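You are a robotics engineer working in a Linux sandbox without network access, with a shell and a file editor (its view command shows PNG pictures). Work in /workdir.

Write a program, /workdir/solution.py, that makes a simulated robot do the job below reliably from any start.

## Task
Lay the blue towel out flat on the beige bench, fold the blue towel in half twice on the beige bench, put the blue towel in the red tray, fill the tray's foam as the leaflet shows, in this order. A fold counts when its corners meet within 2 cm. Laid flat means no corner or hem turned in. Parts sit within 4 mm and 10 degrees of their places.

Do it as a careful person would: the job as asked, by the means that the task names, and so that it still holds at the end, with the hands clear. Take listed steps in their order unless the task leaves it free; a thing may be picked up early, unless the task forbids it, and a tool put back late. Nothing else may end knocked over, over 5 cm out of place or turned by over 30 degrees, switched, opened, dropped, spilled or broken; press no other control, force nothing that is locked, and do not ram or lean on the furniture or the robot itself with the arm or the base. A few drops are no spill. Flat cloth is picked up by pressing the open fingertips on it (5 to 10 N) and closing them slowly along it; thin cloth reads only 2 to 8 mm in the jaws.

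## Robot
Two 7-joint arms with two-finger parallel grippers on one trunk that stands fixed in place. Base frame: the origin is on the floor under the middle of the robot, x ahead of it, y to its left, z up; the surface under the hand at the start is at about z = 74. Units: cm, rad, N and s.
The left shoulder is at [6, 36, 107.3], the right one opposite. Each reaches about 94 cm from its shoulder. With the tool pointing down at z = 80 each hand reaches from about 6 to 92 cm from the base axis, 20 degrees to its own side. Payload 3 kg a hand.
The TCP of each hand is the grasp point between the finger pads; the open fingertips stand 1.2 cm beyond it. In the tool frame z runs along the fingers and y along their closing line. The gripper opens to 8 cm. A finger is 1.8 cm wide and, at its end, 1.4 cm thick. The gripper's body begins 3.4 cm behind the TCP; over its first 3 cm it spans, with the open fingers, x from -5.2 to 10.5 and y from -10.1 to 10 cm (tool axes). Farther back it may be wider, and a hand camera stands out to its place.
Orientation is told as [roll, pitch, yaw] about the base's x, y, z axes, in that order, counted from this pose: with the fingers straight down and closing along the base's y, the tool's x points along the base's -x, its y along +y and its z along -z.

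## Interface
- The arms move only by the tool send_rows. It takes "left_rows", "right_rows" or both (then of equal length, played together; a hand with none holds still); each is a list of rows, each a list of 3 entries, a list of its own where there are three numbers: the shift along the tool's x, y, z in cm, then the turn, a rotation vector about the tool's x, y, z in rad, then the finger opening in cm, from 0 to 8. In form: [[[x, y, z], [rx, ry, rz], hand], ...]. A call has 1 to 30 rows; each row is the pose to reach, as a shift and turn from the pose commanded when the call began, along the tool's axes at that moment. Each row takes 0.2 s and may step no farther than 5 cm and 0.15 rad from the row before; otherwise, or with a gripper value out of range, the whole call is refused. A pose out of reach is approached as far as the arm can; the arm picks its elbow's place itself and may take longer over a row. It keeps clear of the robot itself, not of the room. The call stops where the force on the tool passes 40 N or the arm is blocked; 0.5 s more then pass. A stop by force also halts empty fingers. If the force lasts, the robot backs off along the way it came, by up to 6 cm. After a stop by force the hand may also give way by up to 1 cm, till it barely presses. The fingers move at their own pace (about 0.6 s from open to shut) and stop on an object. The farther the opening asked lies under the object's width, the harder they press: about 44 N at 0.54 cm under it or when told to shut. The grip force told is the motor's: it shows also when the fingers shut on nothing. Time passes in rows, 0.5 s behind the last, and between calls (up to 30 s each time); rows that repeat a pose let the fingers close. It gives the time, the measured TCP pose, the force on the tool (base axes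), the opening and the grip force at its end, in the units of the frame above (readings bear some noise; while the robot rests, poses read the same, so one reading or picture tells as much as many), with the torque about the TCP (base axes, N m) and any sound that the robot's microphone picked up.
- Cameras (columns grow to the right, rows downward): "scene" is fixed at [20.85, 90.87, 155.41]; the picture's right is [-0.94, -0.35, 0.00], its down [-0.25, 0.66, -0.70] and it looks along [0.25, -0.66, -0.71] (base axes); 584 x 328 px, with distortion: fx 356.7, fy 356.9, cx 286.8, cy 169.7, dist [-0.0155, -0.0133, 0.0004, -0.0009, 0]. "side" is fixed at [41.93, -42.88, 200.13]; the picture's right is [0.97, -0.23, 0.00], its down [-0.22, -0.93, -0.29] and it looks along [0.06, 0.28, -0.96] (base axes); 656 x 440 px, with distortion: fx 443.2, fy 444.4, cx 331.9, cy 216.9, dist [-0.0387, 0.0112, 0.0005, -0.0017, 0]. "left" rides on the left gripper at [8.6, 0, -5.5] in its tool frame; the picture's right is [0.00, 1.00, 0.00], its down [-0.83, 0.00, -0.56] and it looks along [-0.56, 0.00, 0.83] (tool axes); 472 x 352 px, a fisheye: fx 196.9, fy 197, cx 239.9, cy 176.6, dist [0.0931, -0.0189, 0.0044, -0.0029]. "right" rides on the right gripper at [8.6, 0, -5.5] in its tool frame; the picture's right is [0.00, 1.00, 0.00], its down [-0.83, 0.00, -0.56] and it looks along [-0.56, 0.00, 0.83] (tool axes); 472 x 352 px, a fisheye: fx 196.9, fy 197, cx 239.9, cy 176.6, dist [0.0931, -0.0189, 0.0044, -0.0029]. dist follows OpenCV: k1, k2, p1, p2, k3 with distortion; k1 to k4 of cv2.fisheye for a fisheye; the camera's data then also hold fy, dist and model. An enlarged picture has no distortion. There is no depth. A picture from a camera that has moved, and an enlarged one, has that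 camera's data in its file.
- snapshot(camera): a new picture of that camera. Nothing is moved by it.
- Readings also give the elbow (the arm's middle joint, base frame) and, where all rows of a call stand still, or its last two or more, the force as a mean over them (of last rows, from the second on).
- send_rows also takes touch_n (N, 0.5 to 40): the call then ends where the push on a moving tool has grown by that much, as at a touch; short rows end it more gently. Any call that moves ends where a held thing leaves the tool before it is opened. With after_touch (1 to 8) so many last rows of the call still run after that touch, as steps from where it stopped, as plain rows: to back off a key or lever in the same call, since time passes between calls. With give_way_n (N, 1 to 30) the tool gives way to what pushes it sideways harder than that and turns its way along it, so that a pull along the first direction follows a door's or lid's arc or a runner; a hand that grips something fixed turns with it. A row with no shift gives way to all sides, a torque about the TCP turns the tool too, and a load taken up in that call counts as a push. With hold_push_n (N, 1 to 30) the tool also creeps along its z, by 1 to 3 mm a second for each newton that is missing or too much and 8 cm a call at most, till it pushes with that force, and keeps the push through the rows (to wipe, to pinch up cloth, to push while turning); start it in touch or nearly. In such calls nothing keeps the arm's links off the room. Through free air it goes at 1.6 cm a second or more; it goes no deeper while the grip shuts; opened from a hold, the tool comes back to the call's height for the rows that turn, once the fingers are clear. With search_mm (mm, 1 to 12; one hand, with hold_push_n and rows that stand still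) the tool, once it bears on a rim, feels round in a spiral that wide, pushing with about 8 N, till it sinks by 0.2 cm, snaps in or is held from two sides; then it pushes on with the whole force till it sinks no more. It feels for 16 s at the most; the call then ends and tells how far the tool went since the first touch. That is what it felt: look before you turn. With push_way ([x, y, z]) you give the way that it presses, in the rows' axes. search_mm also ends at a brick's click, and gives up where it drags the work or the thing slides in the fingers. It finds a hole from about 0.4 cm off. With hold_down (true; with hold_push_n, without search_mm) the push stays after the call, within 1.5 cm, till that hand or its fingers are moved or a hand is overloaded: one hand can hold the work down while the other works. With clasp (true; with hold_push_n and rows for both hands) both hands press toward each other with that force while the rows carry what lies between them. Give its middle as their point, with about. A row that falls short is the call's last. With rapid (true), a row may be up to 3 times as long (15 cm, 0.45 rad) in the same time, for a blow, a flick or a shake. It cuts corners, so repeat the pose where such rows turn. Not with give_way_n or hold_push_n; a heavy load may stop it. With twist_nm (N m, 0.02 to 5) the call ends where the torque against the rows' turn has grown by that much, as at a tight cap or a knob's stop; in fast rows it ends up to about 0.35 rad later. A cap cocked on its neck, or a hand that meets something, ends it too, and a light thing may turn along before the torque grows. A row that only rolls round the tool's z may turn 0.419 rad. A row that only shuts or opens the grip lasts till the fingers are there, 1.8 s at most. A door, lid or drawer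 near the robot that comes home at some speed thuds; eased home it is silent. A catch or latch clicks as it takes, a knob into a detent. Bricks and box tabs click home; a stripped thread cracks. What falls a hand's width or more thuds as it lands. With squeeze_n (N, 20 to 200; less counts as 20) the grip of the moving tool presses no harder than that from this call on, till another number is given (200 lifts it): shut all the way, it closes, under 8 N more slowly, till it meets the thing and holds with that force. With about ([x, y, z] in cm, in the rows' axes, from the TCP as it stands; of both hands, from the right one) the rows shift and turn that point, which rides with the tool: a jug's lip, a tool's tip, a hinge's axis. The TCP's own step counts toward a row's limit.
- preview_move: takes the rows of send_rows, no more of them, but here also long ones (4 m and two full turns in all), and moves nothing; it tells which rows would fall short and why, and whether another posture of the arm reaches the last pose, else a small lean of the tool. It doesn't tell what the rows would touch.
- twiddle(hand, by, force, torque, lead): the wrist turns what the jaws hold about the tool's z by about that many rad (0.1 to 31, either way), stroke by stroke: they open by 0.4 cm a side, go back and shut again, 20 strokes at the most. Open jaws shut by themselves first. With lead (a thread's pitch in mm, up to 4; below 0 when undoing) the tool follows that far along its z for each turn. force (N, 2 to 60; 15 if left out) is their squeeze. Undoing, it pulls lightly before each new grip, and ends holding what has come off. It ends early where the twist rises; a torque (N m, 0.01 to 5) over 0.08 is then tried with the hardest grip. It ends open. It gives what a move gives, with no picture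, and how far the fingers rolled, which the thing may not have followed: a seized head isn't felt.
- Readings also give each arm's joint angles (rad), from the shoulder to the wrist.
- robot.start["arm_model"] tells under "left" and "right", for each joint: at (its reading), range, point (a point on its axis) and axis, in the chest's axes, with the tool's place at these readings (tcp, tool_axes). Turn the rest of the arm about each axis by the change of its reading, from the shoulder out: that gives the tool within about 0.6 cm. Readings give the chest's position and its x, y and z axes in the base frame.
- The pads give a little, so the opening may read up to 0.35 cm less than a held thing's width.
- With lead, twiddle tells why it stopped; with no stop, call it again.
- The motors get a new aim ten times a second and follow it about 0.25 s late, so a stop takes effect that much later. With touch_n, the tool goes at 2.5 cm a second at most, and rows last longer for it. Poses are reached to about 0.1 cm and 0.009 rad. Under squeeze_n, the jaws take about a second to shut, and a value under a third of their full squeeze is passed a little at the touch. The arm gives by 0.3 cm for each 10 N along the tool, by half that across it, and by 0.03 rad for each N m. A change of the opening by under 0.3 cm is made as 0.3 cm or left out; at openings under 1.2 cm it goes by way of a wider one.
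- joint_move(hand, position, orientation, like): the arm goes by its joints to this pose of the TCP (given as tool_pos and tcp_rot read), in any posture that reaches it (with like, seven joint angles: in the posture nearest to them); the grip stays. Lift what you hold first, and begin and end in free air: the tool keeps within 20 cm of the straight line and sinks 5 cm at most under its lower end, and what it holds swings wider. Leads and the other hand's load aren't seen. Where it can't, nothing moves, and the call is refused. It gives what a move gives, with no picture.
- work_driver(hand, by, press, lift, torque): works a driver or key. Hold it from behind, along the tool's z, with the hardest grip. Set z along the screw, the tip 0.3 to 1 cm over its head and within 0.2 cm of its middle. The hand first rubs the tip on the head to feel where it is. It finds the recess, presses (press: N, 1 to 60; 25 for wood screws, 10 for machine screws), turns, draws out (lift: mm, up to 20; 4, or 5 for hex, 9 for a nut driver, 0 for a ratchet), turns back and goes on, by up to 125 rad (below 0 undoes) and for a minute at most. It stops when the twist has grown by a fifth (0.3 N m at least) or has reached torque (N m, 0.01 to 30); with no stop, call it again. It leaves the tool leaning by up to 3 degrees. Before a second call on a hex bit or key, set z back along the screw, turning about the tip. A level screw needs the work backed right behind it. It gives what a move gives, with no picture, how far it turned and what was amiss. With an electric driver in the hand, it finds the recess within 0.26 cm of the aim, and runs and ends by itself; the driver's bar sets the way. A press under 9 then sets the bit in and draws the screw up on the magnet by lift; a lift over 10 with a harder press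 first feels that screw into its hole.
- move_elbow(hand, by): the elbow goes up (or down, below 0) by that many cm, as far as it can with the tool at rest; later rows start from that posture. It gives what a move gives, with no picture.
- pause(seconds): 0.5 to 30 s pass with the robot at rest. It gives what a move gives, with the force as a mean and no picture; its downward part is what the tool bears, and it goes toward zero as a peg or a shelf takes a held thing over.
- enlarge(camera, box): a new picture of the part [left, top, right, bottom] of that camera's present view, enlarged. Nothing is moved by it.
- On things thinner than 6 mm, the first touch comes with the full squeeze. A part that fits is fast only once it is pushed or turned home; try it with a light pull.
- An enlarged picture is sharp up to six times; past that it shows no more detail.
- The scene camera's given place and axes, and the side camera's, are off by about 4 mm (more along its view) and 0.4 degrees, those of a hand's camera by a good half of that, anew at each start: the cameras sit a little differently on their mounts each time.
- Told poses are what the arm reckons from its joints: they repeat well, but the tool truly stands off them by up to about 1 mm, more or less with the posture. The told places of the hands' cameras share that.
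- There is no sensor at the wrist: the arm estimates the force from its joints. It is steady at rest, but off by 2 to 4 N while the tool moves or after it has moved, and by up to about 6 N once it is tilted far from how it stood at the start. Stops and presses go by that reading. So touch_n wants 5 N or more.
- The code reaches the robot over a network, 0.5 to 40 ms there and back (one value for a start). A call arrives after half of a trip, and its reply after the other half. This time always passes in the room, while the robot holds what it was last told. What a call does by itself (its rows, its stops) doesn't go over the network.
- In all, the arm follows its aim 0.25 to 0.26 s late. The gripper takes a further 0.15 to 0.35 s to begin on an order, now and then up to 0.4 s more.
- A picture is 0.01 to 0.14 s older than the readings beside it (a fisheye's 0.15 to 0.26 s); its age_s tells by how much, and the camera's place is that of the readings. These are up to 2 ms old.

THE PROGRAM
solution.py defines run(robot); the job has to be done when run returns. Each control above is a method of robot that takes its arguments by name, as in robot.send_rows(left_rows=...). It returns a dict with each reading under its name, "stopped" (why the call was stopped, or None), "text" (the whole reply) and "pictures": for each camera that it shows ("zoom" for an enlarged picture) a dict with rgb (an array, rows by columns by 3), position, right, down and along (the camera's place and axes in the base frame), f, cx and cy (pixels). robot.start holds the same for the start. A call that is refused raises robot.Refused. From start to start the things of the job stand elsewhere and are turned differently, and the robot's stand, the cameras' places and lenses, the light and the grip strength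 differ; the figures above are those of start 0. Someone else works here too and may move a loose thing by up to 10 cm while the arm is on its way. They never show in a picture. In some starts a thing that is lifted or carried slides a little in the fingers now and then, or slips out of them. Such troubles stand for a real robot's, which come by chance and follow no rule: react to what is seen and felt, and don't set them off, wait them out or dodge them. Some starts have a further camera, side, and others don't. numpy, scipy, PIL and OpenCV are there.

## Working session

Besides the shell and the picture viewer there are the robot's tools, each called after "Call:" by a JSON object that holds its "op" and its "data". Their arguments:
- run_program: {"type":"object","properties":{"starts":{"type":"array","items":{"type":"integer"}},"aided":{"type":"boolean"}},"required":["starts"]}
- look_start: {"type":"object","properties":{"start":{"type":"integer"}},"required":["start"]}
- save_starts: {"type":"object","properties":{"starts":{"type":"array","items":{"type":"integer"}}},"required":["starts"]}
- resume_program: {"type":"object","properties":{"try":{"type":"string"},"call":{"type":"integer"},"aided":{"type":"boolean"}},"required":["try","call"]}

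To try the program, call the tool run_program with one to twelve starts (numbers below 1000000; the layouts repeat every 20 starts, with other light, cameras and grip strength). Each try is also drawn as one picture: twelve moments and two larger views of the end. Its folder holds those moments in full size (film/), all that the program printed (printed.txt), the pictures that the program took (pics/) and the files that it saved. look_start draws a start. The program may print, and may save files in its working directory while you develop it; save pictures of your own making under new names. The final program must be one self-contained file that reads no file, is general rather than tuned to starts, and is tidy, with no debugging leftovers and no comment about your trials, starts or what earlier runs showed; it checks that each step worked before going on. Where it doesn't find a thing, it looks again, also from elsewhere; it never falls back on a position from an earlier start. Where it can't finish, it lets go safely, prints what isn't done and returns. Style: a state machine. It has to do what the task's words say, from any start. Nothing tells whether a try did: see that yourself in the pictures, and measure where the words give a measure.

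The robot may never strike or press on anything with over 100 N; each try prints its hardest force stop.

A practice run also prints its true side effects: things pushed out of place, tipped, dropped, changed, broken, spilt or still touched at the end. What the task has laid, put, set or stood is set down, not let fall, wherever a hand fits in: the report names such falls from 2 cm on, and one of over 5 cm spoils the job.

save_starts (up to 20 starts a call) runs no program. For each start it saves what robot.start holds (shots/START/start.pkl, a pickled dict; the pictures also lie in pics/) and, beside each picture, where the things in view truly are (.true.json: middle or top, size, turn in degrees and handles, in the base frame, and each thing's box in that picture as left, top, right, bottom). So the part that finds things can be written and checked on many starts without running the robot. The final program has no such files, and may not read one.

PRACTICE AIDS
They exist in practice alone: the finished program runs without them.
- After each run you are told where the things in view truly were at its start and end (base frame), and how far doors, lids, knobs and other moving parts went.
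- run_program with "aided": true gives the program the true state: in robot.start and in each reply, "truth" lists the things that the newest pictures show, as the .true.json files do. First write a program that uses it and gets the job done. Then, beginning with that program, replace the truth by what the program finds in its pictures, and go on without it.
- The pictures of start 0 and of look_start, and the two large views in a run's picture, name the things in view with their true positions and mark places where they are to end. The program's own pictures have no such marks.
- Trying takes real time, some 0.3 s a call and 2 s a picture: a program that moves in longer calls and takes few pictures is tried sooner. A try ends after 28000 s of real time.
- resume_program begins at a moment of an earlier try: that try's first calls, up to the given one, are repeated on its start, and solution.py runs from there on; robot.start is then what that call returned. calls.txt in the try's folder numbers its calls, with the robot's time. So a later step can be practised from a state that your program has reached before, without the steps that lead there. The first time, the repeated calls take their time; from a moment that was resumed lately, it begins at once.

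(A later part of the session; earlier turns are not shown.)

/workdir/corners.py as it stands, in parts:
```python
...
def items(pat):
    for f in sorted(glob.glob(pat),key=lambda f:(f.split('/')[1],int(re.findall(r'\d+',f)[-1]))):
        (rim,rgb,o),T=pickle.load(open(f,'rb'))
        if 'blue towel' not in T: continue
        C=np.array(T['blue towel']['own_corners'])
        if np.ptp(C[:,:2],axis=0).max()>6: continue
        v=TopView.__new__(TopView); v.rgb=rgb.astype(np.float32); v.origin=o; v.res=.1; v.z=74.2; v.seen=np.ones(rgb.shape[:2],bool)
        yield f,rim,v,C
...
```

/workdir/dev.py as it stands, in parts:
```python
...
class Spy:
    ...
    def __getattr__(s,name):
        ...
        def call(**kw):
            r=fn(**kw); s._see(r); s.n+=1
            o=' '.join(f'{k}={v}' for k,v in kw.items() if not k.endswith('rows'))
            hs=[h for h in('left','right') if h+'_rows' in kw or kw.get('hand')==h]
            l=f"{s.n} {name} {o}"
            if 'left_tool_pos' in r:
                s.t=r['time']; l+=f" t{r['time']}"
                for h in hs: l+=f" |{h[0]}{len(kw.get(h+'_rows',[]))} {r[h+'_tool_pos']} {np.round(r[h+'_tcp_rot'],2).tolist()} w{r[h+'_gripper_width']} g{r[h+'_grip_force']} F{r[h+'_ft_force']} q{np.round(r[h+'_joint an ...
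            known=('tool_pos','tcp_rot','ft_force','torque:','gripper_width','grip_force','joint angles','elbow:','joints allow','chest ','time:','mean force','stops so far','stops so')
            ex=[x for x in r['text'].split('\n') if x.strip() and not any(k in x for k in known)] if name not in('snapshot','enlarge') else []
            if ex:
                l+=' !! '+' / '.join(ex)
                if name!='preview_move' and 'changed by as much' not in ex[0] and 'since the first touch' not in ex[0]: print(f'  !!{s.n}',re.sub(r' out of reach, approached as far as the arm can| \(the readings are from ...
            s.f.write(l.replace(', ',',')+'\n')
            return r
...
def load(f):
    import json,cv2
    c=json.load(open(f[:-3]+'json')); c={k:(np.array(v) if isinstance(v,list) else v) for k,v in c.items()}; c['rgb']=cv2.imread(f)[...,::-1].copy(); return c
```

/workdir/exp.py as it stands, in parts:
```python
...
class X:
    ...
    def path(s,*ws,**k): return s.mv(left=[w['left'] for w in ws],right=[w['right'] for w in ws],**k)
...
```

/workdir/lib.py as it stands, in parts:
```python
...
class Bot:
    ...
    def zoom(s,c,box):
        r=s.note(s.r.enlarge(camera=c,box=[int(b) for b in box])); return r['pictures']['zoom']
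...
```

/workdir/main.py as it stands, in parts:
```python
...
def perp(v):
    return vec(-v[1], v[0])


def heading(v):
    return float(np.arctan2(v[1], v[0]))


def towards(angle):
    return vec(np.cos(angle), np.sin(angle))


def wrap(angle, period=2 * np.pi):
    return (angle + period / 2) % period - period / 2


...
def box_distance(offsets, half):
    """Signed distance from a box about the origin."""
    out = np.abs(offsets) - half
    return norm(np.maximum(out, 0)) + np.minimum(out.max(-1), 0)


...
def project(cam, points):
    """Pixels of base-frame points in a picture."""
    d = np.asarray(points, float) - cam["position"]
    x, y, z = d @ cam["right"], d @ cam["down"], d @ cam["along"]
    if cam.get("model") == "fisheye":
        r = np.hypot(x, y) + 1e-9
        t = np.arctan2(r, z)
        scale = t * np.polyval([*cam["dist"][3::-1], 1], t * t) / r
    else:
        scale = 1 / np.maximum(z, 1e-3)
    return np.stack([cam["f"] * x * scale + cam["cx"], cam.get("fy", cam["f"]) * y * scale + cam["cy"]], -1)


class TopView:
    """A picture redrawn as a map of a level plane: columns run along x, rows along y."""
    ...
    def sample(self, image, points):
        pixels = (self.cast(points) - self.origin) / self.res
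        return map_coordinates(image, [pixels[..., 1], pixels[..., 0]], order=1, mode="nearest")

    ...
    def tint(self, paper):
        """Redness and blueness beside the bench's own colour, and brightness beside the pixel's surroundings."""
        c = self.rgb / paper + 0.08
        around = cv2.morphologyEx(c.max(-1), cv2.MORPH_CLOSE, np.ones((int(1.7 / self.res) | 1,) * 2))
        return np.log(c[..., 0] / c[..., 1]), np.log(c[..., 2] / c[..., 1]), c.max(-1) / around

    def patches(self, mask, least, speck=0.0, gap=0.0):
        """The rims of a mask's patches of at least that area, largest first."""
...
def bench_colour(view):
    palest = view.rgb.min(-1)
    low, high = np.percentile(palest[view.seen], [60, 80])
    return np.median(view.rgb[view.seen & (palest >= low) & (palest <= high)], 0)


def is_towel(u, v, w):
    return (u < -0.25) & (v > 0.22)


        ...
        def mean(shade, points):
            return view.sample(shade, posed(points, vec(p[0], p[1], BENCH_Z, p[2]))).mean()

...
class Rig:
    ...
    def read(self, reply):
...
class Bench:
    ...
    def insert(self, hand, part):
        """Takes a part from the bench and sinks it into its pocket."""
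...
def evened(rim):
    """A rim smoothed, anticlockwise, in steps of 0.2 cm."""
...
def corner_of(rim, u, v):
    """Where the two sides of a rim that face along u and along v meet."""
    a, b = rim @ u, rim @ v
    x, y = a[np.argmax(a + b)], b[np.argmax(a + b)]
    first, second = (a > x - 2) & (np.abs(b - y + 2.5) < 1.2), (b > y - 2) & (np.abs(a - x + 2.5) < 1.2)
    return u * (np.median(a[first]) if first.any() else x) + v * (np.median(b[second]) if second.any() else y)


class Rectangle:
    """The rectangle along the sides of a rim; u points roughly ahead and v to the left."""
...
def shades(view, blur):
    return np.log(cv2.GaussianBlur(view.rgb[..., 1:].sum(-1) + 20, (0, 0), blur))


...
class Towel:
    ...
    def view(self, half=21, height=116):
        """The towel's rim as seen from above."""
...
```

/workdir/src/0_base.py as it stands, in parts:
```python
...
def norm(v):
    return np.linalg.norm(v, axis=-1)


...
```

```bash
cd /workdir; for s in 345 347 354 341; do echo "=== $s"; sed -n '/State: make_room/,/State: dock/p' runs/097_start$s/printed.txt | sed 's/the force on the tool passed its limit at/F/; s/(the readings are from after the stop)//; s/; the commanded pose is now the measured one//' | grep -v 'hem \|fallen' | cut -c1-170 | tail -42; done
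```

```text
=== 345
39:25 State: make_room
39:52 State: assess
  look 0 [19.8 18.3] at [23.3  7.2] area 355 gap 3.7 groove 16.6 False
39:57 State: spread
  press [(0.29, 7), (0.32, 9)] lifted [0.29, 0.23]
  span 27.0 [1 1 1 2 9]
  far left 364  far right 220
41:26 State: assess
  look 0 [26.7 32.7] at [13.2 -0.8] area 874 gap 0.6 groove 0.0 False
41:34 State: draw_out
  press [(0.23, 5), (0.22, 5)] drawn [array([-2.8,  0.4,  4. ]), array([-3.9, -0.4,  6.8])] -14.360715655231484
41:53 State: assess
  look 0 [33.5 32.9] at [19.  -0.2] area 1102 gap 0.6 groove 0.0 True
42:02 State: fold_once
  place [4.2 2.  7.6 2.3]
  press [(0.31, 9), (0.33, 8)]   !! stopped in row 4 (left hand): the held thing left the tool
 lifted [0.23, 0.26]
  span 31.2 [ 0  2  5 12]
  look 1 [33.4 16.3] at [16.   5.4] area 548 gap 0.5 groove 0.0 True
44:41 State: fold_twice
  jut 2.18
   not -0.3 5 [-1.08  1.32  1.65  2.79 -1.83  1.3   0.55] right hand would fall short: row 6, 9, 10, 11, 12, 13 (row 6: joint 3, 7 at its end (1 is at the shoulder); shor
  press [(0.34, 8), (0.14, 5)]  press [(0.27, 11)] shut [0.26, 0.26] lifted [0.26, 0.26]
   bites {'left': 2.4, 'right': 3.3544933109026793}
  corner [-0.38  1.03]
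  look 2 [16.9 17. ] at [24.5  3.6] area 286 gap 1.3 groove 0.0 True
48:11 State: even_out
  short [1.4500000000000004, 0.0]
  press [(0.24, 4)]  look 2 [17.1 17. ] at [25.1  3.5] area 291 gap 0.7 groove 0.0 True
  short [0.0, 0.0]
48:56 State: stow
   tow posture [ 0.73  0.24 -0.02  2.06  0.01  0.85  1.78]
  press [(0.15, 3)] lifted [0.35]
  look 2 [17.6 16.8] at [ 28.1 -29.3] area 292 gap 0.9 groove 0.0 True
  inside 0.4 groove 0.0
51:16 State: settle
  short [0.0, 0.0]
51:16 State: dock
=== 347
  span 30.0 [-1 -1  0  2  1  1  0  6]
  far left 0  far right 0
50:12 State: assess
  look 0 [18.1 34.1] at [11.7 -0.7] area 612 gap 1.9 groove 5.2 False
50:22 State: spread
  press [(0.29, 10), (0.31, 6)] lifted [0.25, 0.25]
  span 30.0 [0 1 1 1 1 0 1 1]
  far left 260  far right 286
52:14 State: assess
  look 0 [27.  33.7] at [13.  -0.4] area 912 gap 0.3 groove 0.0 False
52:26 State: draw_out
  press [(0.13, 6), (0.21, 5)] drawn [array([-3.7, -0.2,  6.3]), array([-3.2, -1.4,  5.3])] -14.5
52:50 State: assess
  look 0 [33.9 33.8] at [18.8 -0. ] area 1149 gap 0.2 groove 0.0 True
53:00 State: fold_once
  place [7.1 2.  3.6 2.3]
  press [(0.25, 8), (0.28, 8)] lifted [0.29, 0.25]
  span 31.9 [1 1 3 9]
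  look 1 [34.1 17. ] at [16.4  1.5] area 580 gap 0.3 groove 0.0 True
55:48 State: fold_twice
  jut 2.39
  press [(0.28, 7), (0.26, 5)]  press [(0.22, 9)]   !! stopped in row 11 (left hand): the held thing left the tool
 shut [0.35, 0.34] lifted [0.34, 0.25]
   bites {'left': 2.4, 'right': 3.6044911998222715}
  corner [0.26 0.29]
  look 2 [17.6 17.1] at [25.2 -1.6] area 300 gap 0.9 groove 2.7 False
58:40 State: even_out
  short [1.9000000000000008, 0.0]
  press [(0.27, 1)]  look 2 [17.9 17. ] at [26.3 -2.1] area 304 gap 0.7 groove 0.2 True
  short [1.1500000000000001, 0.0]
59:18 State: stow
   tow posture [ 0.69  0.28 -0.12  2.    0.04  0.86  1.66]
  press [(0.17, 4)]   !! stopped in row 2 (right hand): F 40 N 
   !! stopped in row 2 (right hand): F 40 N 
 lifted [0.47]
  look 2 [17.7 15.8] at [ 28.4 -30.1] area 279 gap 1.3 groove 0.3 True
  inside -1.3 groove 0.0
01:51 State: settle
  short [1.7500000000000007, 0.0]
  press [(0.24, 2)]  look 2 [18.1 16.3] at [ 27.6 -30.1] area 294 gap 1.0 groove 0.0 True
  short [1.1500000000000001, 0.0]
02:27 State: dock
=== 354
39:00 State: make_room
39:26 State: assess
  look 0 [19.4 17.7] at [23.4 10.2] area 338 gap 3.2 groove 17.5 False
39:32 State: spread
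  press [(0.29, 10), (0.29, 5)] lifted [0.23, 0.19]
  span 29.0 [0 3 0 1 1 2 8]
  far left 355  far right 251
40:54 State: assess
  look 0 [27.6 32.7] at [13.2  0.5] area 902 gap 0.7 groove 0.0 False
41:00 State: draw_out
  press [(0.24, 6), (0.22, 5)] drawn [array([-1.1,  1.6,  4.2]), array([-2.3,  1.2,  5.7])] -14.325127639595067
41:16 State: assess
  look 0 [33.3 32.9] at [19.2 -0.3] area 1095 gap 0.5 groove 0.0 True
41:22 State: fold_once
  place [6.2 3.5 2.6 2.4]
  press [(0.33, 9), (0.29, 10)] lifted [0.23, 0.23]
  span 31.1 [-3  0  1  5]
  look 1 [33.5 16.6] at [16.6  0.6] area 557 gap 0.6 groove 0.0 True
43:30 State: fold_twice
  jut 1.70
  press [(0.36, 9), (0.23, 9)]  press [(0.29, 10)]   !! stopped in row 9 (left hand): the held thing left the tool
 shut [0.19, 0.34] lifted [0.19, 0.27]
   bites {'left': 2.4, 'right': 2.877831840094481}
  corner [-0.51  0.02]
  look 2 [16.6 16.8] at [24.3 -2.4] area 279 gap 0.4 groove 1.2 True
46:19 State: even_out
  short [0.0, 0.0]
46:19 State: stow
   tow posture [ 0.74  0.34 -0.1   1.92  0.05  0.89  1.75]
  press [(0.12, 2)]   !! stopped in row 4 (right hand): F 40 N 
   !! stopped in row 2 (right hand): F 40 N 
 lifted [0.34]
  look 2 [16.5 16.2] at [ 28.2 -30.2] area 265 gap 1.3 groove 0.0 True
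  inside -1.0 groove 0.0
49:01 State: settle
  short [0.0, 0.0]
49:01 State: dock
=== 341
39:16 State: make_room
39:44 State: assess
  look 0 [20.2 18.6] at [26.   6.7] area 373 gap 3.7 groove 16.3 False
39:50 State: spread
  press [(0.29, 5), (0.28, 7)] lifted [0.0, 0.26]
  press [(0.39, 7)] lifted [0.24]
  span 28.0 [ 1  1  1  2  4 11]
  far left 360  far right 300
42:16 State: assess
  look 0 [26.6 32.8] at [13.3  2. ] area 873 gap 1.4 groove 0.0 False
42:24 State: draw_out
  press [(0.22, 1), (0.17, 8)] drawn [array([-1.7,  1.5,  3.1]), array([-1.6,  0.5,  6.1])] -14.397899066323404
42:49 State: assess
  look 0 [33.4 33.3] at [19.1  0.1] area 1113 gap 0.5 groove 0.0 True
42:56 State: fold_once
  place [6.3 3.3 2.6 2.4]
  press [(0.31, 6), (0.27, 9)] lifted [0.3, 0.29]
  span 31.5 [0 1 1 7]
  look 1 [33.8 16.8] at [16.4  0.3] area 567 gap 0.6 groove 0.0 True
44:58 State: fold_twice
  jut 1.90
  press [(0.33, 4), (0.19, 9)]  press [(0.27, 6)] shut [0.42, 0.32] lifted [0.29, 0.27]
   bites {'left': 2.4, 'right': 3.0718228888403147}
  corner [0.05 0.28]
  look 2 [17.1 16.9] at [25.1 -2.8] area 288 gap 0.6 groove 0.0 True
48:56 State: even_out
  short [0.0, 0.0]
48:56 State: stow
   tow posture [ 0.73  0.34 -0.1   1.91  0.05  0.89  1.72]
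  press [(0.13, 7)]   !! stopped in row 1 (right hand): F 40 N 
 lifted [0.38]
  look 2 [16.9 16.8] at [ 29.3 -31.4] area 282 gap 1.1 groove 0.0 True
  inside -0.1 groove 0.0
51:16 State: settle
  short [0.0, 0.0]
51:16 State: dock
```

```bash
cd /workdir; head -30 runs/097_start342/printed.txt | cut -c1-200; echo; sed 's/the force on the tool passed its limit at/F/; s/(the readings are from after the stop)//; s/; the commanded pose is now the measured one//; s/stopped in row//' runs/097_start357/printed.txt | grep -v fallen | awk '/^ *!!/{n++; next} {if(n) printf("   [%d stops]\n",n); n=0; print}' | cut -c1-150 | head -150; ls runs/097_start345/pics | tail -70 | tr '\n' ' '
```

```text
37:12 State: survey
37:28 State: clear
  fallen oil [63.49 27.49 74.   -0.88] 0.54 False
  fallen air [60.64 28.69 74.   -2.65] 0.59 False
take l oil 2.0 [66.4 23.9 78.3 -2.   0.6 -0.3] 0.3    !! stopped in row 4 (left hand): the force on the tool changed by as much as was asked; the commanded pose now lies on the row's line, as far alon
set 0.02 3.11
  fallen air [57.32 27.76 74.    0.1 ] 0.54 False
take l air 2.1 [59.2 28.  77.2  0.1 -0.   0. ] 0.3    !! stopped in row 5 (left hand): the held thing left the tool; the commanded pose is now the measured one
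Setback in 'clear': a move was cut short
38:56 State: clear
  fallen ear [57.97 34.54 74.    1.49] 0.52 False
  fallen air [58.15 31.07 74.    1.87] 0.76 True
  fallen ear [58.11 34.8  74.    1.49] 0.52 False
  fallen ear [58.06 34.79 74.    1.47] 0.52 False
  fallen air [58.33 31.31 74.    1.87] 0.66 True
  fallen ear [58.08 34.8  74.    1.48] 0.52 False
  fallen air [58.29 31.35 74.    1.87] 0.87 True
Setback in 'clear': no room to take the fallen air coupling
39:19 State: clear
  fallen ear [58.12 34.75 74.    1.49] 0.52 False
  fallen air [58.31 31.31 74.    1.86] 0.77 True
  fallen ear [58.13 34.82 74.    1.49] 0.52 False
  fallen ear [58.08 34.8  74.    1.48] 0.52 False
  fallen air [58.37 31.33 74.    1.88] 0.67 True
  fallen ear [58.13 34.81 74.    1.49] 0.51 False
  fallen air [58.29 31.3  74.    1.87] 0.87 True
Setback in 'clear': no room to take the fallen air coupling
39:42 State: clear
  fallen ear [58.12 34.73 74.    1.48] 0.52 False
  fallen air [58.38 31.28 74.    1.87] 0.76 True

37:12 State: survey
37:30 State: clear
take l thr 2.2 [39.3 27.5 77.6 -0.2  0.   0.3] 0.0    !!  4 (left hand): the force on the tool changed by as much as was asked; the commanded pose now
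set -0.08 2.21
take l air 1.3 [33.3 14.  77.2 -0.6  0.2  0.2] 0.5    !!  3 (left hand): the force on the tool changed by as much as was asked; the commanded pose now
set 0.04 2.02
38:54 State: make_room
39:20 State: assess
  look 0 [20.2 17. ] at [28.9  1.8] area 361 gap 2.6 groove 16.4 False
39:26 State: spread
  hem 3.9 [array([18.5,  6.9,  1.1, -1.4,  0. ,  0. ]), array([35.3, -5.4,  1.1,  1.8, -0. , -0. ])]
  press [(0.3, 7), (0.28, 4)] lifted [0.24, 0.25]
  span 29.0 [ 1  1  1  1  1  4 19]
  far left 369  far right 288
41:03 State: assess
  look 0 [26.  32.4] at [13.3  1.9] area 847 gap 1.6 groove 0.0 False
41:10 State: draw_out
  press [(0.22, 4), (0.23, 2)] drawn [array([-2. ,  0.4,  3.7]), array([-1.3,  1.7,  3.1])] -14.219308373427737
41:26 State: assess
  look 0 [33.  32.8] at [19.3 -0. ] area 1082 gap 0.4 groove 0.0 True
41:34 State: fold_once
  place [1.6 2.7 1.6 2.3]
  press [(0.29, 8), (0.32, 2)]   !!  1 (right hand): F 40 N 
   [1 stops]
 lifted [0.29, 0.2]
  span 31.0 [1 2 3 7]
  look 1 [33.3 16.4] at [16.8 -0.3] area 546 gap 0.5 groove 0.0 True
43:49 State: fold_twice
  jut 1.67
  press [(0.32, 7), (0.23, 4)]   !!  16 (right hand): F 43 N 
  press [(0.23, 9)] shut [0.45, 1.29] lifted [0.25, 1.27]
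   bites {'left': 2.4, 'right': 2.86423454088746}
  corner [-0.29  0.74]
  look 2 [16.5 16.3] at [26.  -3.3] area 267 gap 1.6 groove 12.1 False
46:33 State: even_out
  short [0.0, 0.0]
Setback in 'even_out': the second fold is not neat
46:37 State: make_room
46:46 State: assess
  look 0 [16.4 16.3] at [26.  -3.2] area 266 gap 1.5 groove 11.1 False
46:54 State: shake_out
  tip left [22.4  4.9  1.1 -1.2  0.   0. ]
   [1 stops]
  press [(0.22, 6)] lifted [0.0]
  press [(0.01, 2)] lifted [0.0]
  press [(-0.0, 2)] lifted [0.0]
Setback in 'shake_out': a hand missed the towel
48:42 State: make_room
48:52 State: assess
  look 0 [16.6 16.2] at [26.  -3.1] area 265 gap 1.7 groove 10.3 False
49:00 State: spread
  hem 3.5 [array([22.1,  5.1,  1.1, -1.9,  0. , -0. ]), array([ 29.8, -11.5,   1.1,   1.2,  -0. ,   0. ])]
  press [(0.41, 11), (0.44, 10)] lifted [0.29, 0.25]
  span 22.5 [13 31]
51:04 State: assess
  look 0 [16.8 16.1] at [10.6  4.3] area 308 gap 4.1 groove 14.2 False
51:13 State: shake_out
  tip right [18.2  5.5  1.1  1.4 -0.   0. ]
   [1 stops]
  press [(-0.08, 0)] lifted [0.0]
  press [(-0.09, 0)] lifted [0.18]
52:58 State: assess
  look 0 [11.6 29.2] at [19.4 -0.3] area 355 gap 2.6 groove 5.3 False
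53:05 State: spread
  hem 2.5 [array([22.5, 11.4,  1.1, -2.3,  0. , -0. ]), array([  8.9, -12.6,   1.1,   1.2,  -0. ,   0. ])]
   [2 stops]
  press [(0.39, 10), (0.36, 13)]   !!  1 (right hand): F 40 N 
   [7 stops]
 lifted [0.28, 0.23]
  span 29.0 [ 2  2  3  2  0  2 11]
  far left 23  far right 0
56:00 State: assess
  look 0 [14.2 30.4] at [10.1  1.3] area 473 gap 2.1 groove 4.9 False
56:11 State: spread
  hem 3.7 [array([ 4.3, 13.9,  1.1, -1.5,  0. ,  0. ]), array([  5.2, -14.9,   1.1,   1.8,  -0. ,  -0. ])]
   [2 stops]
  press [(0.35, 9), (0.26, 4)]   !!  2 (left hand): F 40 N 
   [8 stops]
 lifted [0.0, 0.36]
   [3 stops]
  press [(0.44, 31)]   !!  2 (left hand): F 40 N 
 lifted [0.23]
  span 29.0 [0 2 2 1 0 2 7]
  far left 120  far right 58
59:37 State: assess
  look 0 [16.3 30.4] at [7.3 0.8] area 502 gap 4.0 groove 12.5 False
59:48 State: draw_out
  press [(0.22, 4), (0.19, 11)]   !!  1 (right hand): F 40 N 
   [3 stops]
 drawn [array([-3.6,  0. ,  7.4]), array([-0.1,  0. , -1.4])] -13.19229838854081
00:35 State: assess
  look 0 [21.2 31.4] at [20.8  2.5] area 667 gap 3.6 groove 5.5 False
00:42 State: spread
  hem 4.0 [array([15.8, 19.2,  1.1, -1.7,  0. , -0. ]), array([ 8.1, -9.5,  1.1,  1.3, -0. ,  0. ])]
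  press [(0.37, 14), (0.42, 10)]   !!  1 (right hand): F 40 N 
   [2 stops]
 lifted [0.26, 0.24]
  span 30.0 [0 0 2 3 3 2 1 1]
  far left 271  far right 190
02:51 State: assess
  look 0 [19.3 32.7] at [ 9.2 -0.4] area 625 gap 1.7 groove 0.0 False
03:03 State: draw_out
  press [(0.19, 5), (0.25, 2)] drawn [array([-2.6,  0.9,  7.7]), array([-0.5, -0.9,  2. ])] -14.33764272308397
03:35 State: assess
  look 0 [33.1 32.9] at [18.8 -0.1] area 1086 gap 1.5 groove 0.0 False
03:44 State: spread
  hem 4.0 [array([ 4.1, 14.8,  1.1, -1.5,  0. ,  0. ]), array([  3.7, -14.3,   1.1,   1.6,  -0. ,  -0. ])]
  press [(0.3, 4), (0.29, 5)]   !!  1 (left hand): F 40 N 
   [8 stops]
 lifted [0.0, 0.0]
   [2 stops]
  press [(0.4, 36), (0.6, 1)]   !!  1 (right hand): F 40 N 
   [7 stops]
 lifted [0.0, 0.0]
   [8 stops]
  press [(0.43, 0), (0.48, 2)]   !!  2 (right hand): F 40 N 
   [5 stops]
 lifted [0.0, 0.0]
Setback in 'spread': a hand missed the towel
06:25 State: make_room
06:32 State: assess
  look 0 [32.8 32.8] at [18.6 -0.1] area 1072 gap 1.6 groove 0.0 False
06:42 State: spread
  hem 3.0 [array([  3.8, -14.5,   1.1,  -1.7,   0. ,  -0. ]), array([ 30.8, -15.1,   1.1,   1.5,  -0. ,   0. ])]
  press [(0.3, 6), (0.31, 10)]   !!  3 (left hand): the held thing left the tool
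 lifted [0.02, 0.25]
  press [(0.38, 7)] lifted [0.22]
  span 24.5 [-1  2 12]
  far left 379  far right 390
10:18 State: assess
  look 0 [27.9 31. ] at [13.   1.5] area 860 gap 2.1 groove 0.0 False
10:30 State: draw_out
  press [(0.2, 1), (0.2, 6)] drawn [array([-1.5, -0.2,  3.8]), array([-1.9,  0.7,  5. ])] -13.496152830852298
11:00 State: assess
  look 0 [33.2 31.8] at [18.7 -0.2] area 1053 gap 0.7 groove 0.0 False
11:10 State: spread
  hem 3.9 [array([ 3.3, 13.3,  1.1, -2.9,  0. , -0. ]), array([  4.5, -14.3,   1.1,   1.7,  -0. ,  -0. ])]
   [6 stops]
  press [(0.26, 4), (0.29, 4)]   !!  2 (right hand): F 40 N 
   [3 stops]
 lifted [0.26, 0.0]
   [8 stops]
  press [(0.5, 1)]   !!  1 (right hand): F 40 N 
   [7 stops]
 lifted [0.06]
   [8 stops]
  press [(0.5, 2)]   !!  2 (right hand): F 40 N 
   [7 stops]
 lifted [0.0]
Setback in 'spread': a hand missed the towel
106_left.json 106_left.png 107_right.json 107_right.png 113_zoom.json 113_zoom.png 121_zoom.json 121_zoom.png 145_zoom.json 145_zoom.png 167_zoom.json 167_zoom.png 173_zoom.json 173_zoom.png 181_zoom.json 181_zoom.png 183_zoom.json 183_zoom.png 198_zoom.json 198_zoom.png 206_zoom.json 206_zoom.png 217_zoom.json 217_zoom.png 220_zoom.json 220_zoom.png 221_zoom.json 221_zoom.png 222_zoom.json 222_zoom.png 223_zoom.json 223_zoom.png 226_zoom.json 226_zoom.png 230_zoom.json 230_zoom.png 232_zoom.json 232_zoom.png 234_zoom.json 234_zoom.png 236_zoom.json 236_zoom.png 239_zoom.json 239_zoom.png 251_zoom.json 251_zoom.png 254_zoom.json 254_zoom.png 264_zoom.json 264_zoom.png 267_zoom.json 267_zoom.png 278_zoom.json 278_zoom.png 281_zoom.json 281_zoom.png 292_zoom.json 292_zoom.png 295_zoom.json 295_zoom.png 306_zoom.json 306_zoom.png 309_zoom.json 309_zoom.png 319_zoom.json 319_zoom.png 322_zoom.json 322_zoom.png 332_zoom.json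 332_zoom.png 
```

```bash
cd /workdir; cat > tmp/v97.py <<'EOF'
import sys,glob,re; sys.path.insert(0,'/workdir')
from main import *; from dev import load
rows=[]
END={341:[[57.8,-21.2],[57.9,-20.1],[57.6,-20.2],[57.1,-20.7]],345:[[51.5,-23.6],[53.3,-22.9],[53.4,-22.9],[50.2,-24.3]],347:[[53.6,-25.7],[56.5,-25.2],[56.9,-25.1],[56.6,-27.2]],354:[[57.6,-20.1],[55.8,-18.9],[56.4,-19.1],[56.3,-19.5]]}
for s,(edge,lane) in {345:(31,-10.3),347:(36,-10.3),354:(36,-5.3),341:(36,-5.3)}.items():
    txt=open(f'runs/097_start{s}/printed.txt').read()
    cs=[(float(a)+edge,float(b)+lane) for a,b in re.findall(r'look 2 \[.*?\] at \[\s*(\S+)\s+(\S+?)\s*\]',txt)]
    fs=[f for f in sorted(glob.glob(f'runs/097_start{s}/pics/*zoom.png')) if abs(load(f)['position'][2]-105)<1.5 and load(f)['position'][1]<12]
    print(s,len(cs),[(f[-12:-9],load(f)['position'].round(0).tolist()) for f in fs])
    ims=[]
    for f in fs:
        cam=load(f); c=min(cs,key=lambda c:abs(c[1]-cam['position'][1]))
        v=TopView(cam,c,12.5,74.3,0.07); g=v.rgb[...,1:].sum(-1); m=np.median(g[140:220,140:220])
        im=np.clip((g/m-0.6)/0.7*255,0,255).astype(np.uint8); im=cv2.cvtColor(im,cv2.COLOR_GRAY2BGR)
        if c[1]<-28:
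            for k,p in enumerate(END[s]): cv2.circle(im,tuple(((np.array(p)-v.origin)/v.res).astype(int).tolist()),3,[(0,0,255),(0,255,0),(255,0,0),(0,255,255)][k],-1)
        im=np.ascontiguousarray(im.transpose(1,0,2)[::-1,::-1]); cv2.putText(im,f'{s} {f[-12:-9]}',(5,15),0,0.5,(0,0,255),1)
        ims.append(cv2.resize(im,(356,356)))
    ims=(ims+[ims[0]*0]*4)[:4]; rows.append(np.hstack(ims))
cv2.imwrite('tmp/v.png',np.vstack(rows))
EOF
python tmp/v97.py
```

```text
345 3 [('173', [52.0, -7.0, 105.0]), ('181', [52.0, -6.0, 105.0]), ('198', [52.0, -41.0, 105.0])]
347 4 [('319', [57.0, -12.0, 105.0]), ('327', [57.0, -12.0, 105.0]), ('345', [57.0, -41.0, 105.0]), ('353', [57.0, -41.0, 105.0])]
354 2 [('152', [57.0, -7.0, 105.0]), ('172', [57.0, -36.0, 105.0])]
341 2 [('158', [57.0, -8.0, 105.0]), ('176', [57.0, -37.0, 105.0])]
```

View /workdir/tmp/v.png

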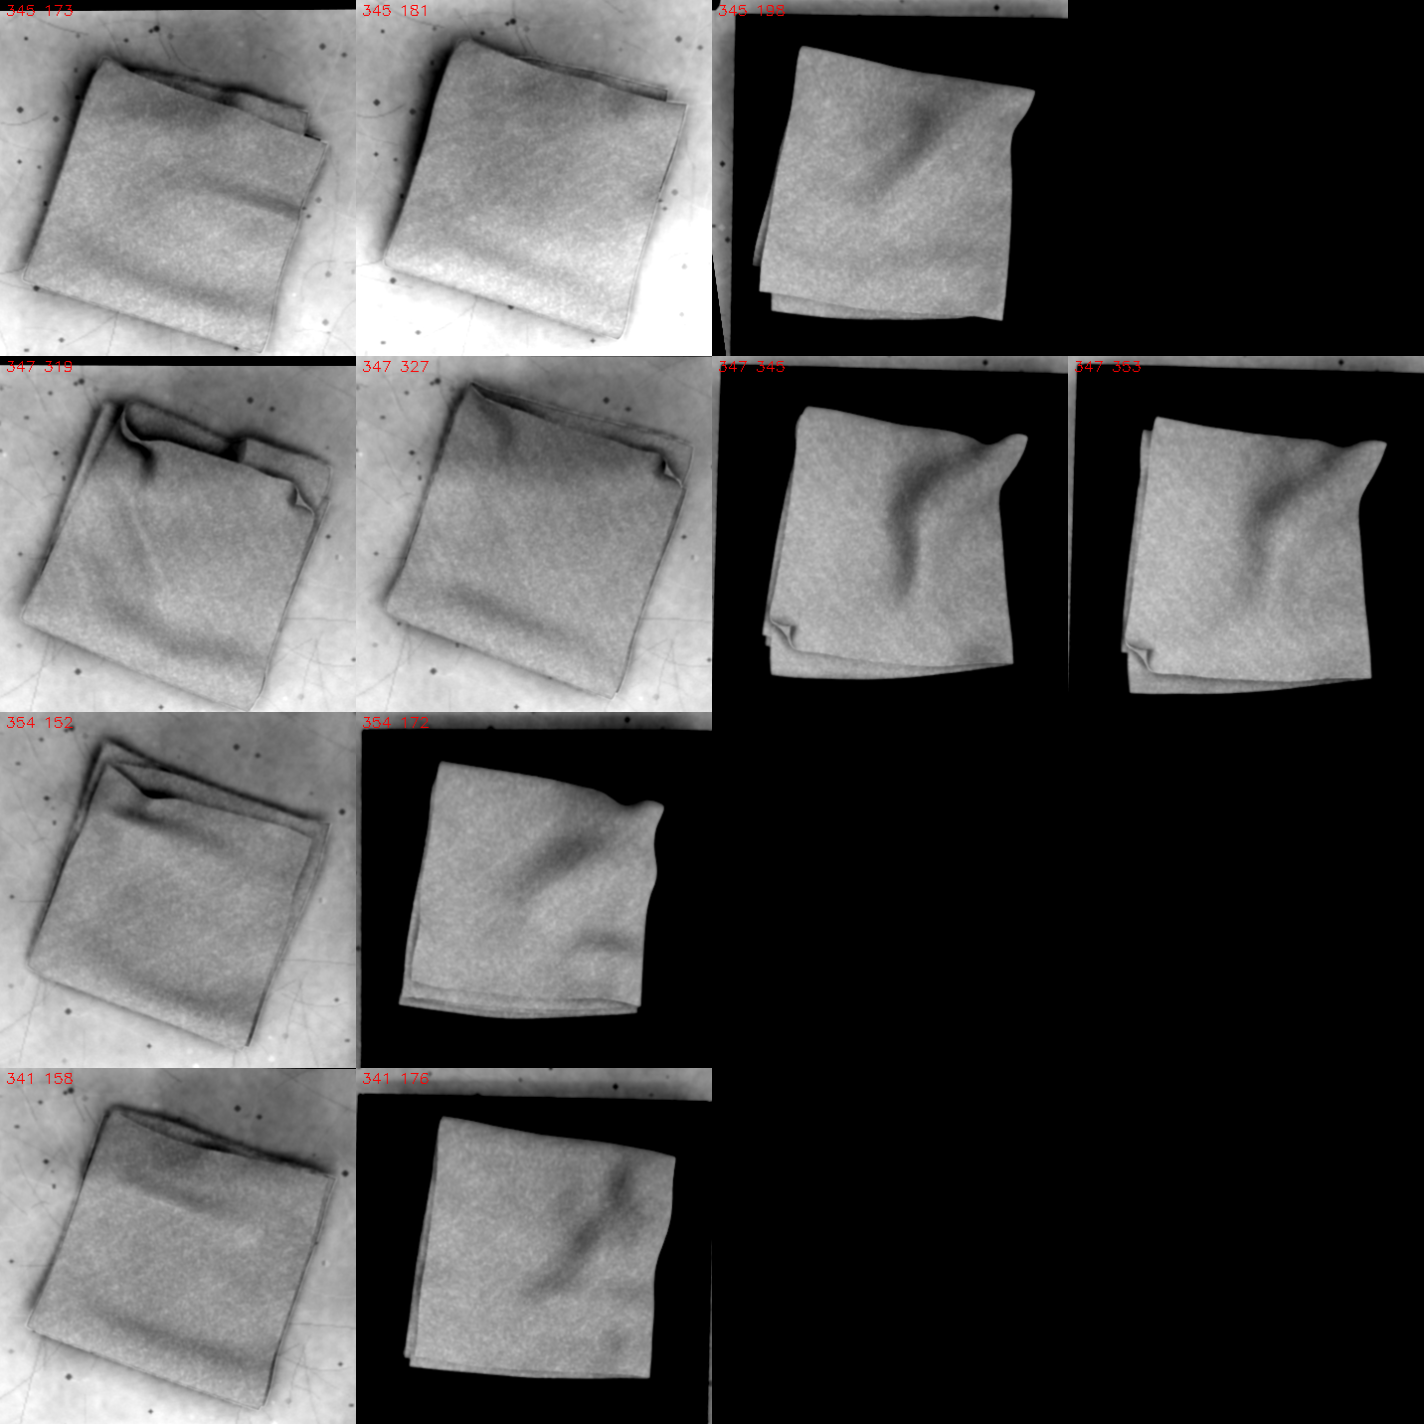

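```bash
cd /workdir; cat > tmp/f97.py <<'EOF'
import glob,re,numpy as np
np.set_printoptions(precision=1,suppress=True,linewidth=200,sign=' ')
for d in sorted(glob.glob('runs/09[3-6]*')):
    L=open(d+'/log.txt').read().split('\n'); cur=None; one=None
    for l in L:
        m=re.findall(r'\((\S+) (\S+) (\S+)\)',l) if l.startswith('[look') else None
        if l.startswith('[look1]') and m: one=np.array(m,float)
        if 'jut' in l: cur={'jut':l.split()[1],'one':one}
        if cur is not None:
            if 'shut' in l: cur['w']=l[l.index('shut'):]
            if 'bites' in l: cur['b']=re.findall(r'[\d.]+',l)[1][:4]
            if 'corner [' in l: cur['c']=l.strip()[7:]
            if l.startswith('[look2]') and m and 'b' in cur and cur['one'] is not None:
                o=cur['one']; p=np.array(m,float); far=np.argsort(-o[:,0])[:2]; near=np.argsort(o[:,0])[:2]
                u=o[far,:2].mean(0)-o[near,:2].mean(0); u/=np.linalg.norm(u); R=np.array([u,[-u[1],u[0]]])
                b=p[far,:2].mean(0); near=near[np.argsort(p[near,2])]
                print(d[5:],'jut',cur['jut'],'b',cur['b'],'third',R@(p[near[0],:2]-b),'top',R@(p[near[1],:2]-b),'z',p[near,2],'botmove',R@(b-o[far,:2].mean(0)),'bot',R@(p[far[0],:2]-p[far[1],:2]),cur.get('c'),cur.get('w'),l.split()[-1]); cur=None
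EOF
python tmp/f97.py
```

```text
096_start324 jut 1.18 b 3.2 third [ 1.1  1.3] top [ 1.   0.1] z [ 0.6  0.8] botmove [-0.5 -0.1] bot [-0.1  0.2] [ 0.   -0.06] shut [0.19, 0.38] lifted [0.19, 0.26] 1.7
096_start328 jut 2.67 b 3.92 third [ 2.  -2.7] top [ 0.3 -2.4] z [ 0.3  0.6] botmove [-0.2  0.5] bot [ 2.8 -4.9] [0.56 0.43] shut [0.26, 0.35] lifted [0.26, 0.26] 6.2
096_start331 jut 1.89 b 2.75 third [ 0.6 -1.3] top [ 0.4 -0.3] z [ 1.   1.5] botmove [-0.9 -0. ] bot [-0.5 -0.5] [-0.44 -0.08] shut [0.2, 0.36] lifted [0.2, 0.26] 1.6
096_start333 jut 1.95 b 3.14 third [ 0.7  0.5] top [ 1.4 -0.1] z [ 0.8  1.3] botmove [-0.4 -0.2] bot [-0.3 -0.6] [-0.26 -0.06] shut [0.19, 0.38] lifted [0.19, 0.26] 1.5
096_start335 jut 1.54 b 3.07 third [-0.1  0.2] top [ 1.7  0.3] z [ 0.7  0.9] botmove [-0.2 -0.2] bot [ 0.8  0.9] [-0.09  0.29] shut [0.53, 0.38] lifted [0.21, 0.28] 2.1
```

```bash
cd /workdir; cat > tmp/g97.py <<'EOF'
import sys,glob,re; sys.path.insert(0,'/workdir')
from main import *; from dev import load
import json
np.set_printoptions(precision=1,suppress=True,linewidth=200,sign=' ')
def prof(view, rim, out, side):
    corner, shade = corner_of(rim, out, side), shades(view, 0.7)
    back, depths, slopes = np.arange(2, 7, 0.2), np.arange(0.5, 3.5, 0.05), np.arange(-0.2, 0.21, 0.02)
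    hem = np.array([((rim - corner) @ out)[np.abs((rim - corner) @ side + b) < 0.4].max(initial=-2) for b in back])
    lines = corner + (hem - depths[:, None, None] - slopes[:, None] * (back - 2))[..., None] * out - back[:, None] * side
    inner, middle, outer = (view.sample(shade, np.insert(lines + out * shift, 2, view.z, -1)) for shift in (-0.3, 0, 0.3))
    dark = np.median(np.minimum(inner, outer) - middle, -1).max(1)
    pk=[i for i in range(len(dark)) if dark[i]>0.014 and dark[i]==dark[max(i-4,0):i+5].max()]
    return ' '.join('%.2f:%d'%(depths[i],dark[i]*1000) for i in pk)
for d in sorted(glob.glob('runs/09[67]*')):
    fs=sorted(glob.glob(d+'/pics/*zoom.png'),key=lambda f:int(f.split('/')[-1].split('_')[0])); P=[json.load(open(f[:-3]+'json'))['position'] for f in fs]
    paper=None; corner=None
    for i,f in enumerate(fs):
        if abs(P[i][2]-105)>1.5 or P[i][1]>12: continue
        def rimof(f,half,res=0.1,c=None):
            global paper
            cam=load(f)
            if c is None: c=cam['position'][:2]+cam['along'][:2]*(cam['position'][2]-74)/-cam['along'][2]
            v=TopView(cam,c,half,74.2,res)
            if half>20: paper=bench_colour(v)
            return v,v.patches(is_towel(*v.tint(paper)),12)
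        if P[i-1][2]<101 and abs(P[i-2][2]-116)<3:
            v,r=rimof(fs[i-2],26); r1=evened(r[0]); box=Rectangle(r1); e=corner_of(r1,box.u,-box.v)
            v,_=rimof(fs[i-1],9,0.07,e+box.v*2)
            around = box_distance((v.xy - e) @ np.array([box.u, box.v]).T - (0, 2), (5, 5)) < 0
            corner=corner_of(v.patches(is_towel(*v.tint(paper))&around,12)[0],box.u,-box.v); print(d[5:],'L %.1f'%box.size[0],'seen-exp',np.array([box.u,-box.v])@(corner-e))
        if corner is None: continue
        v,r=rimof(f,17)
        if not r: continue
        r=evened(r[0]); b=Rectangle(r)
        if b.size.max()>20: continue
        tray=P[i][1]<-25
        u=towards((np.pi if tray else heading(box.u))); u=towards(heading(u)+wrap(heading(b.u)-heading(u),np.pi/2)); w=-perp(u)
        c=corner_of(r,u,w); Lout=(c-corner_of(r,-u,w))@u; Wout=(c-corner_of(r,u,-w))@w
        print('   ',f[-12:-9],'tray' if tray else np.array([u,w])@(c-corner),'2(L-H) %.1f'%(2*Lout-box.size[0]),'W %.1f'%(Wout-box.size[1]),'| u',prof(v,r,u,w),'| v',prof(v,r,w,u))
EOF
python tmp/g97.py
```

```text
096_start324 L 31.9 seen-exp [ 0.1  0. ]
    314 [ 0.6  0.1] 2(L-H) 1.2 W 0.2 | u  | v 0.85:26
    342 tray 2(L-H) 2.2 W 0.3 | u  | v 0.70:43
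096_start328 L 32.5 seen-exp [ 0.4 -0.7]
    176 [ 0.5  0.4] 2(L-H) 1.6 W 0.1 | u 1.45:53 | v 
    184 [ 0.4  0.4] 2(L-H) 0.7 W 0.1 | u 0.85:38 | v 
    204 tray 2(L-H) 1.4 W 0.2 | u 0.85:16 | v 
096_start331 L 32.2 seen-exp [-0.4  0.2]
    221 [ 0.6  1.2] 2(L-H) 1.4 W 1.7 | u  | v 
096_start333 L 32.8 seen-exp [-0.2  0.1]
    129 [ 0.8  0.7] 2(L-H) 1.5 W 0.8 | u  | v 0.75:21
096_start335 L 32.1 seen-exp [-0.1 -0.3]
    191 [ 1.1  0.2] 2(L-H) 2.7 W 0.4 | u 1.10:83 | v 
    199 [ 1.9  0. ] 2(L-H) 3.4 W 0.3 | u 0.85:56 1.20:39 | v 
    206 [ 2.8 -0.1] 2(L-H) 3.5 W 0.4 | u 0.75:20 | v 
    223 tray 2(L-H) 4.7 W 0.4 | u 1.45:39 | v 
    231 tray 2(L-H) 4.5 W 0.2 | u  | v 
097_start341 L 32.3 seen-exp [-0.  -0.3]
    158 [ 0.9  0.3] 2(L-H) 2.0 W 0.0 | u  | v 
    176 tray 2(L-H) 2.5 W 0.2 | u  | v 
097_start345 L 31.9 seen-exp [-0.6 -0.9]
    173 [ 1.3  0.1] 2(L-H) 2.2 W 0.6 | u 1.40:37 | v 
    181 [ 2.3 -0.1] 2(L-H) 3.2 W 0.7 | u 0.65:60 | v 
    198 tray 2(L-H) 5.0 W 1.0 | u 1.00:30 | v 0.50:44
097_start347 L 32.6 seen-exp [ 0.2 -0.4]
    319 [ 1.3  0.8] 2(L-H) 3.2 W 0.3 | u 1.75:98 | v 0.50:54
    327 [ 2.8  0.2] 2(L-H) 4.4 W -0.2 | u 1.30:66 | v 0.50:38
    345 tray 2(L-H) 4.7 W 0.0 | u 1.70:40 | v 
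    353 tray 2(L-H) 5.2 W -0.1 | u 1.20:66 | v 
097_start354 L 32.5 seen-exp [-0.5  0.1]
    152 [ 0.2  0.4] 2(L-H) 0.8 W 0.5 | u 0.65:47 | v 0.75:53
    172 tray 2(L-H) 1.9 W -0.1 | u 1.45:19 | v 0.55:44
097_start357 L 32.5 seen-exp [-0.5 -0.6]
    155 [ 2.   0.1] 2(L-H) 0.4 W -0.0 | u  | v 
097_start357 L 32.3 seen-exp [-0.9 -0.5]
    676 [ 1.   0.2] 2(L-H) 1.3 W -0.2 | u 0.50:36 | v 0.50:34
    691 tray 2(L-H) 0.6 W 0.5 | u 0.50:20 | v 0.50:25
```

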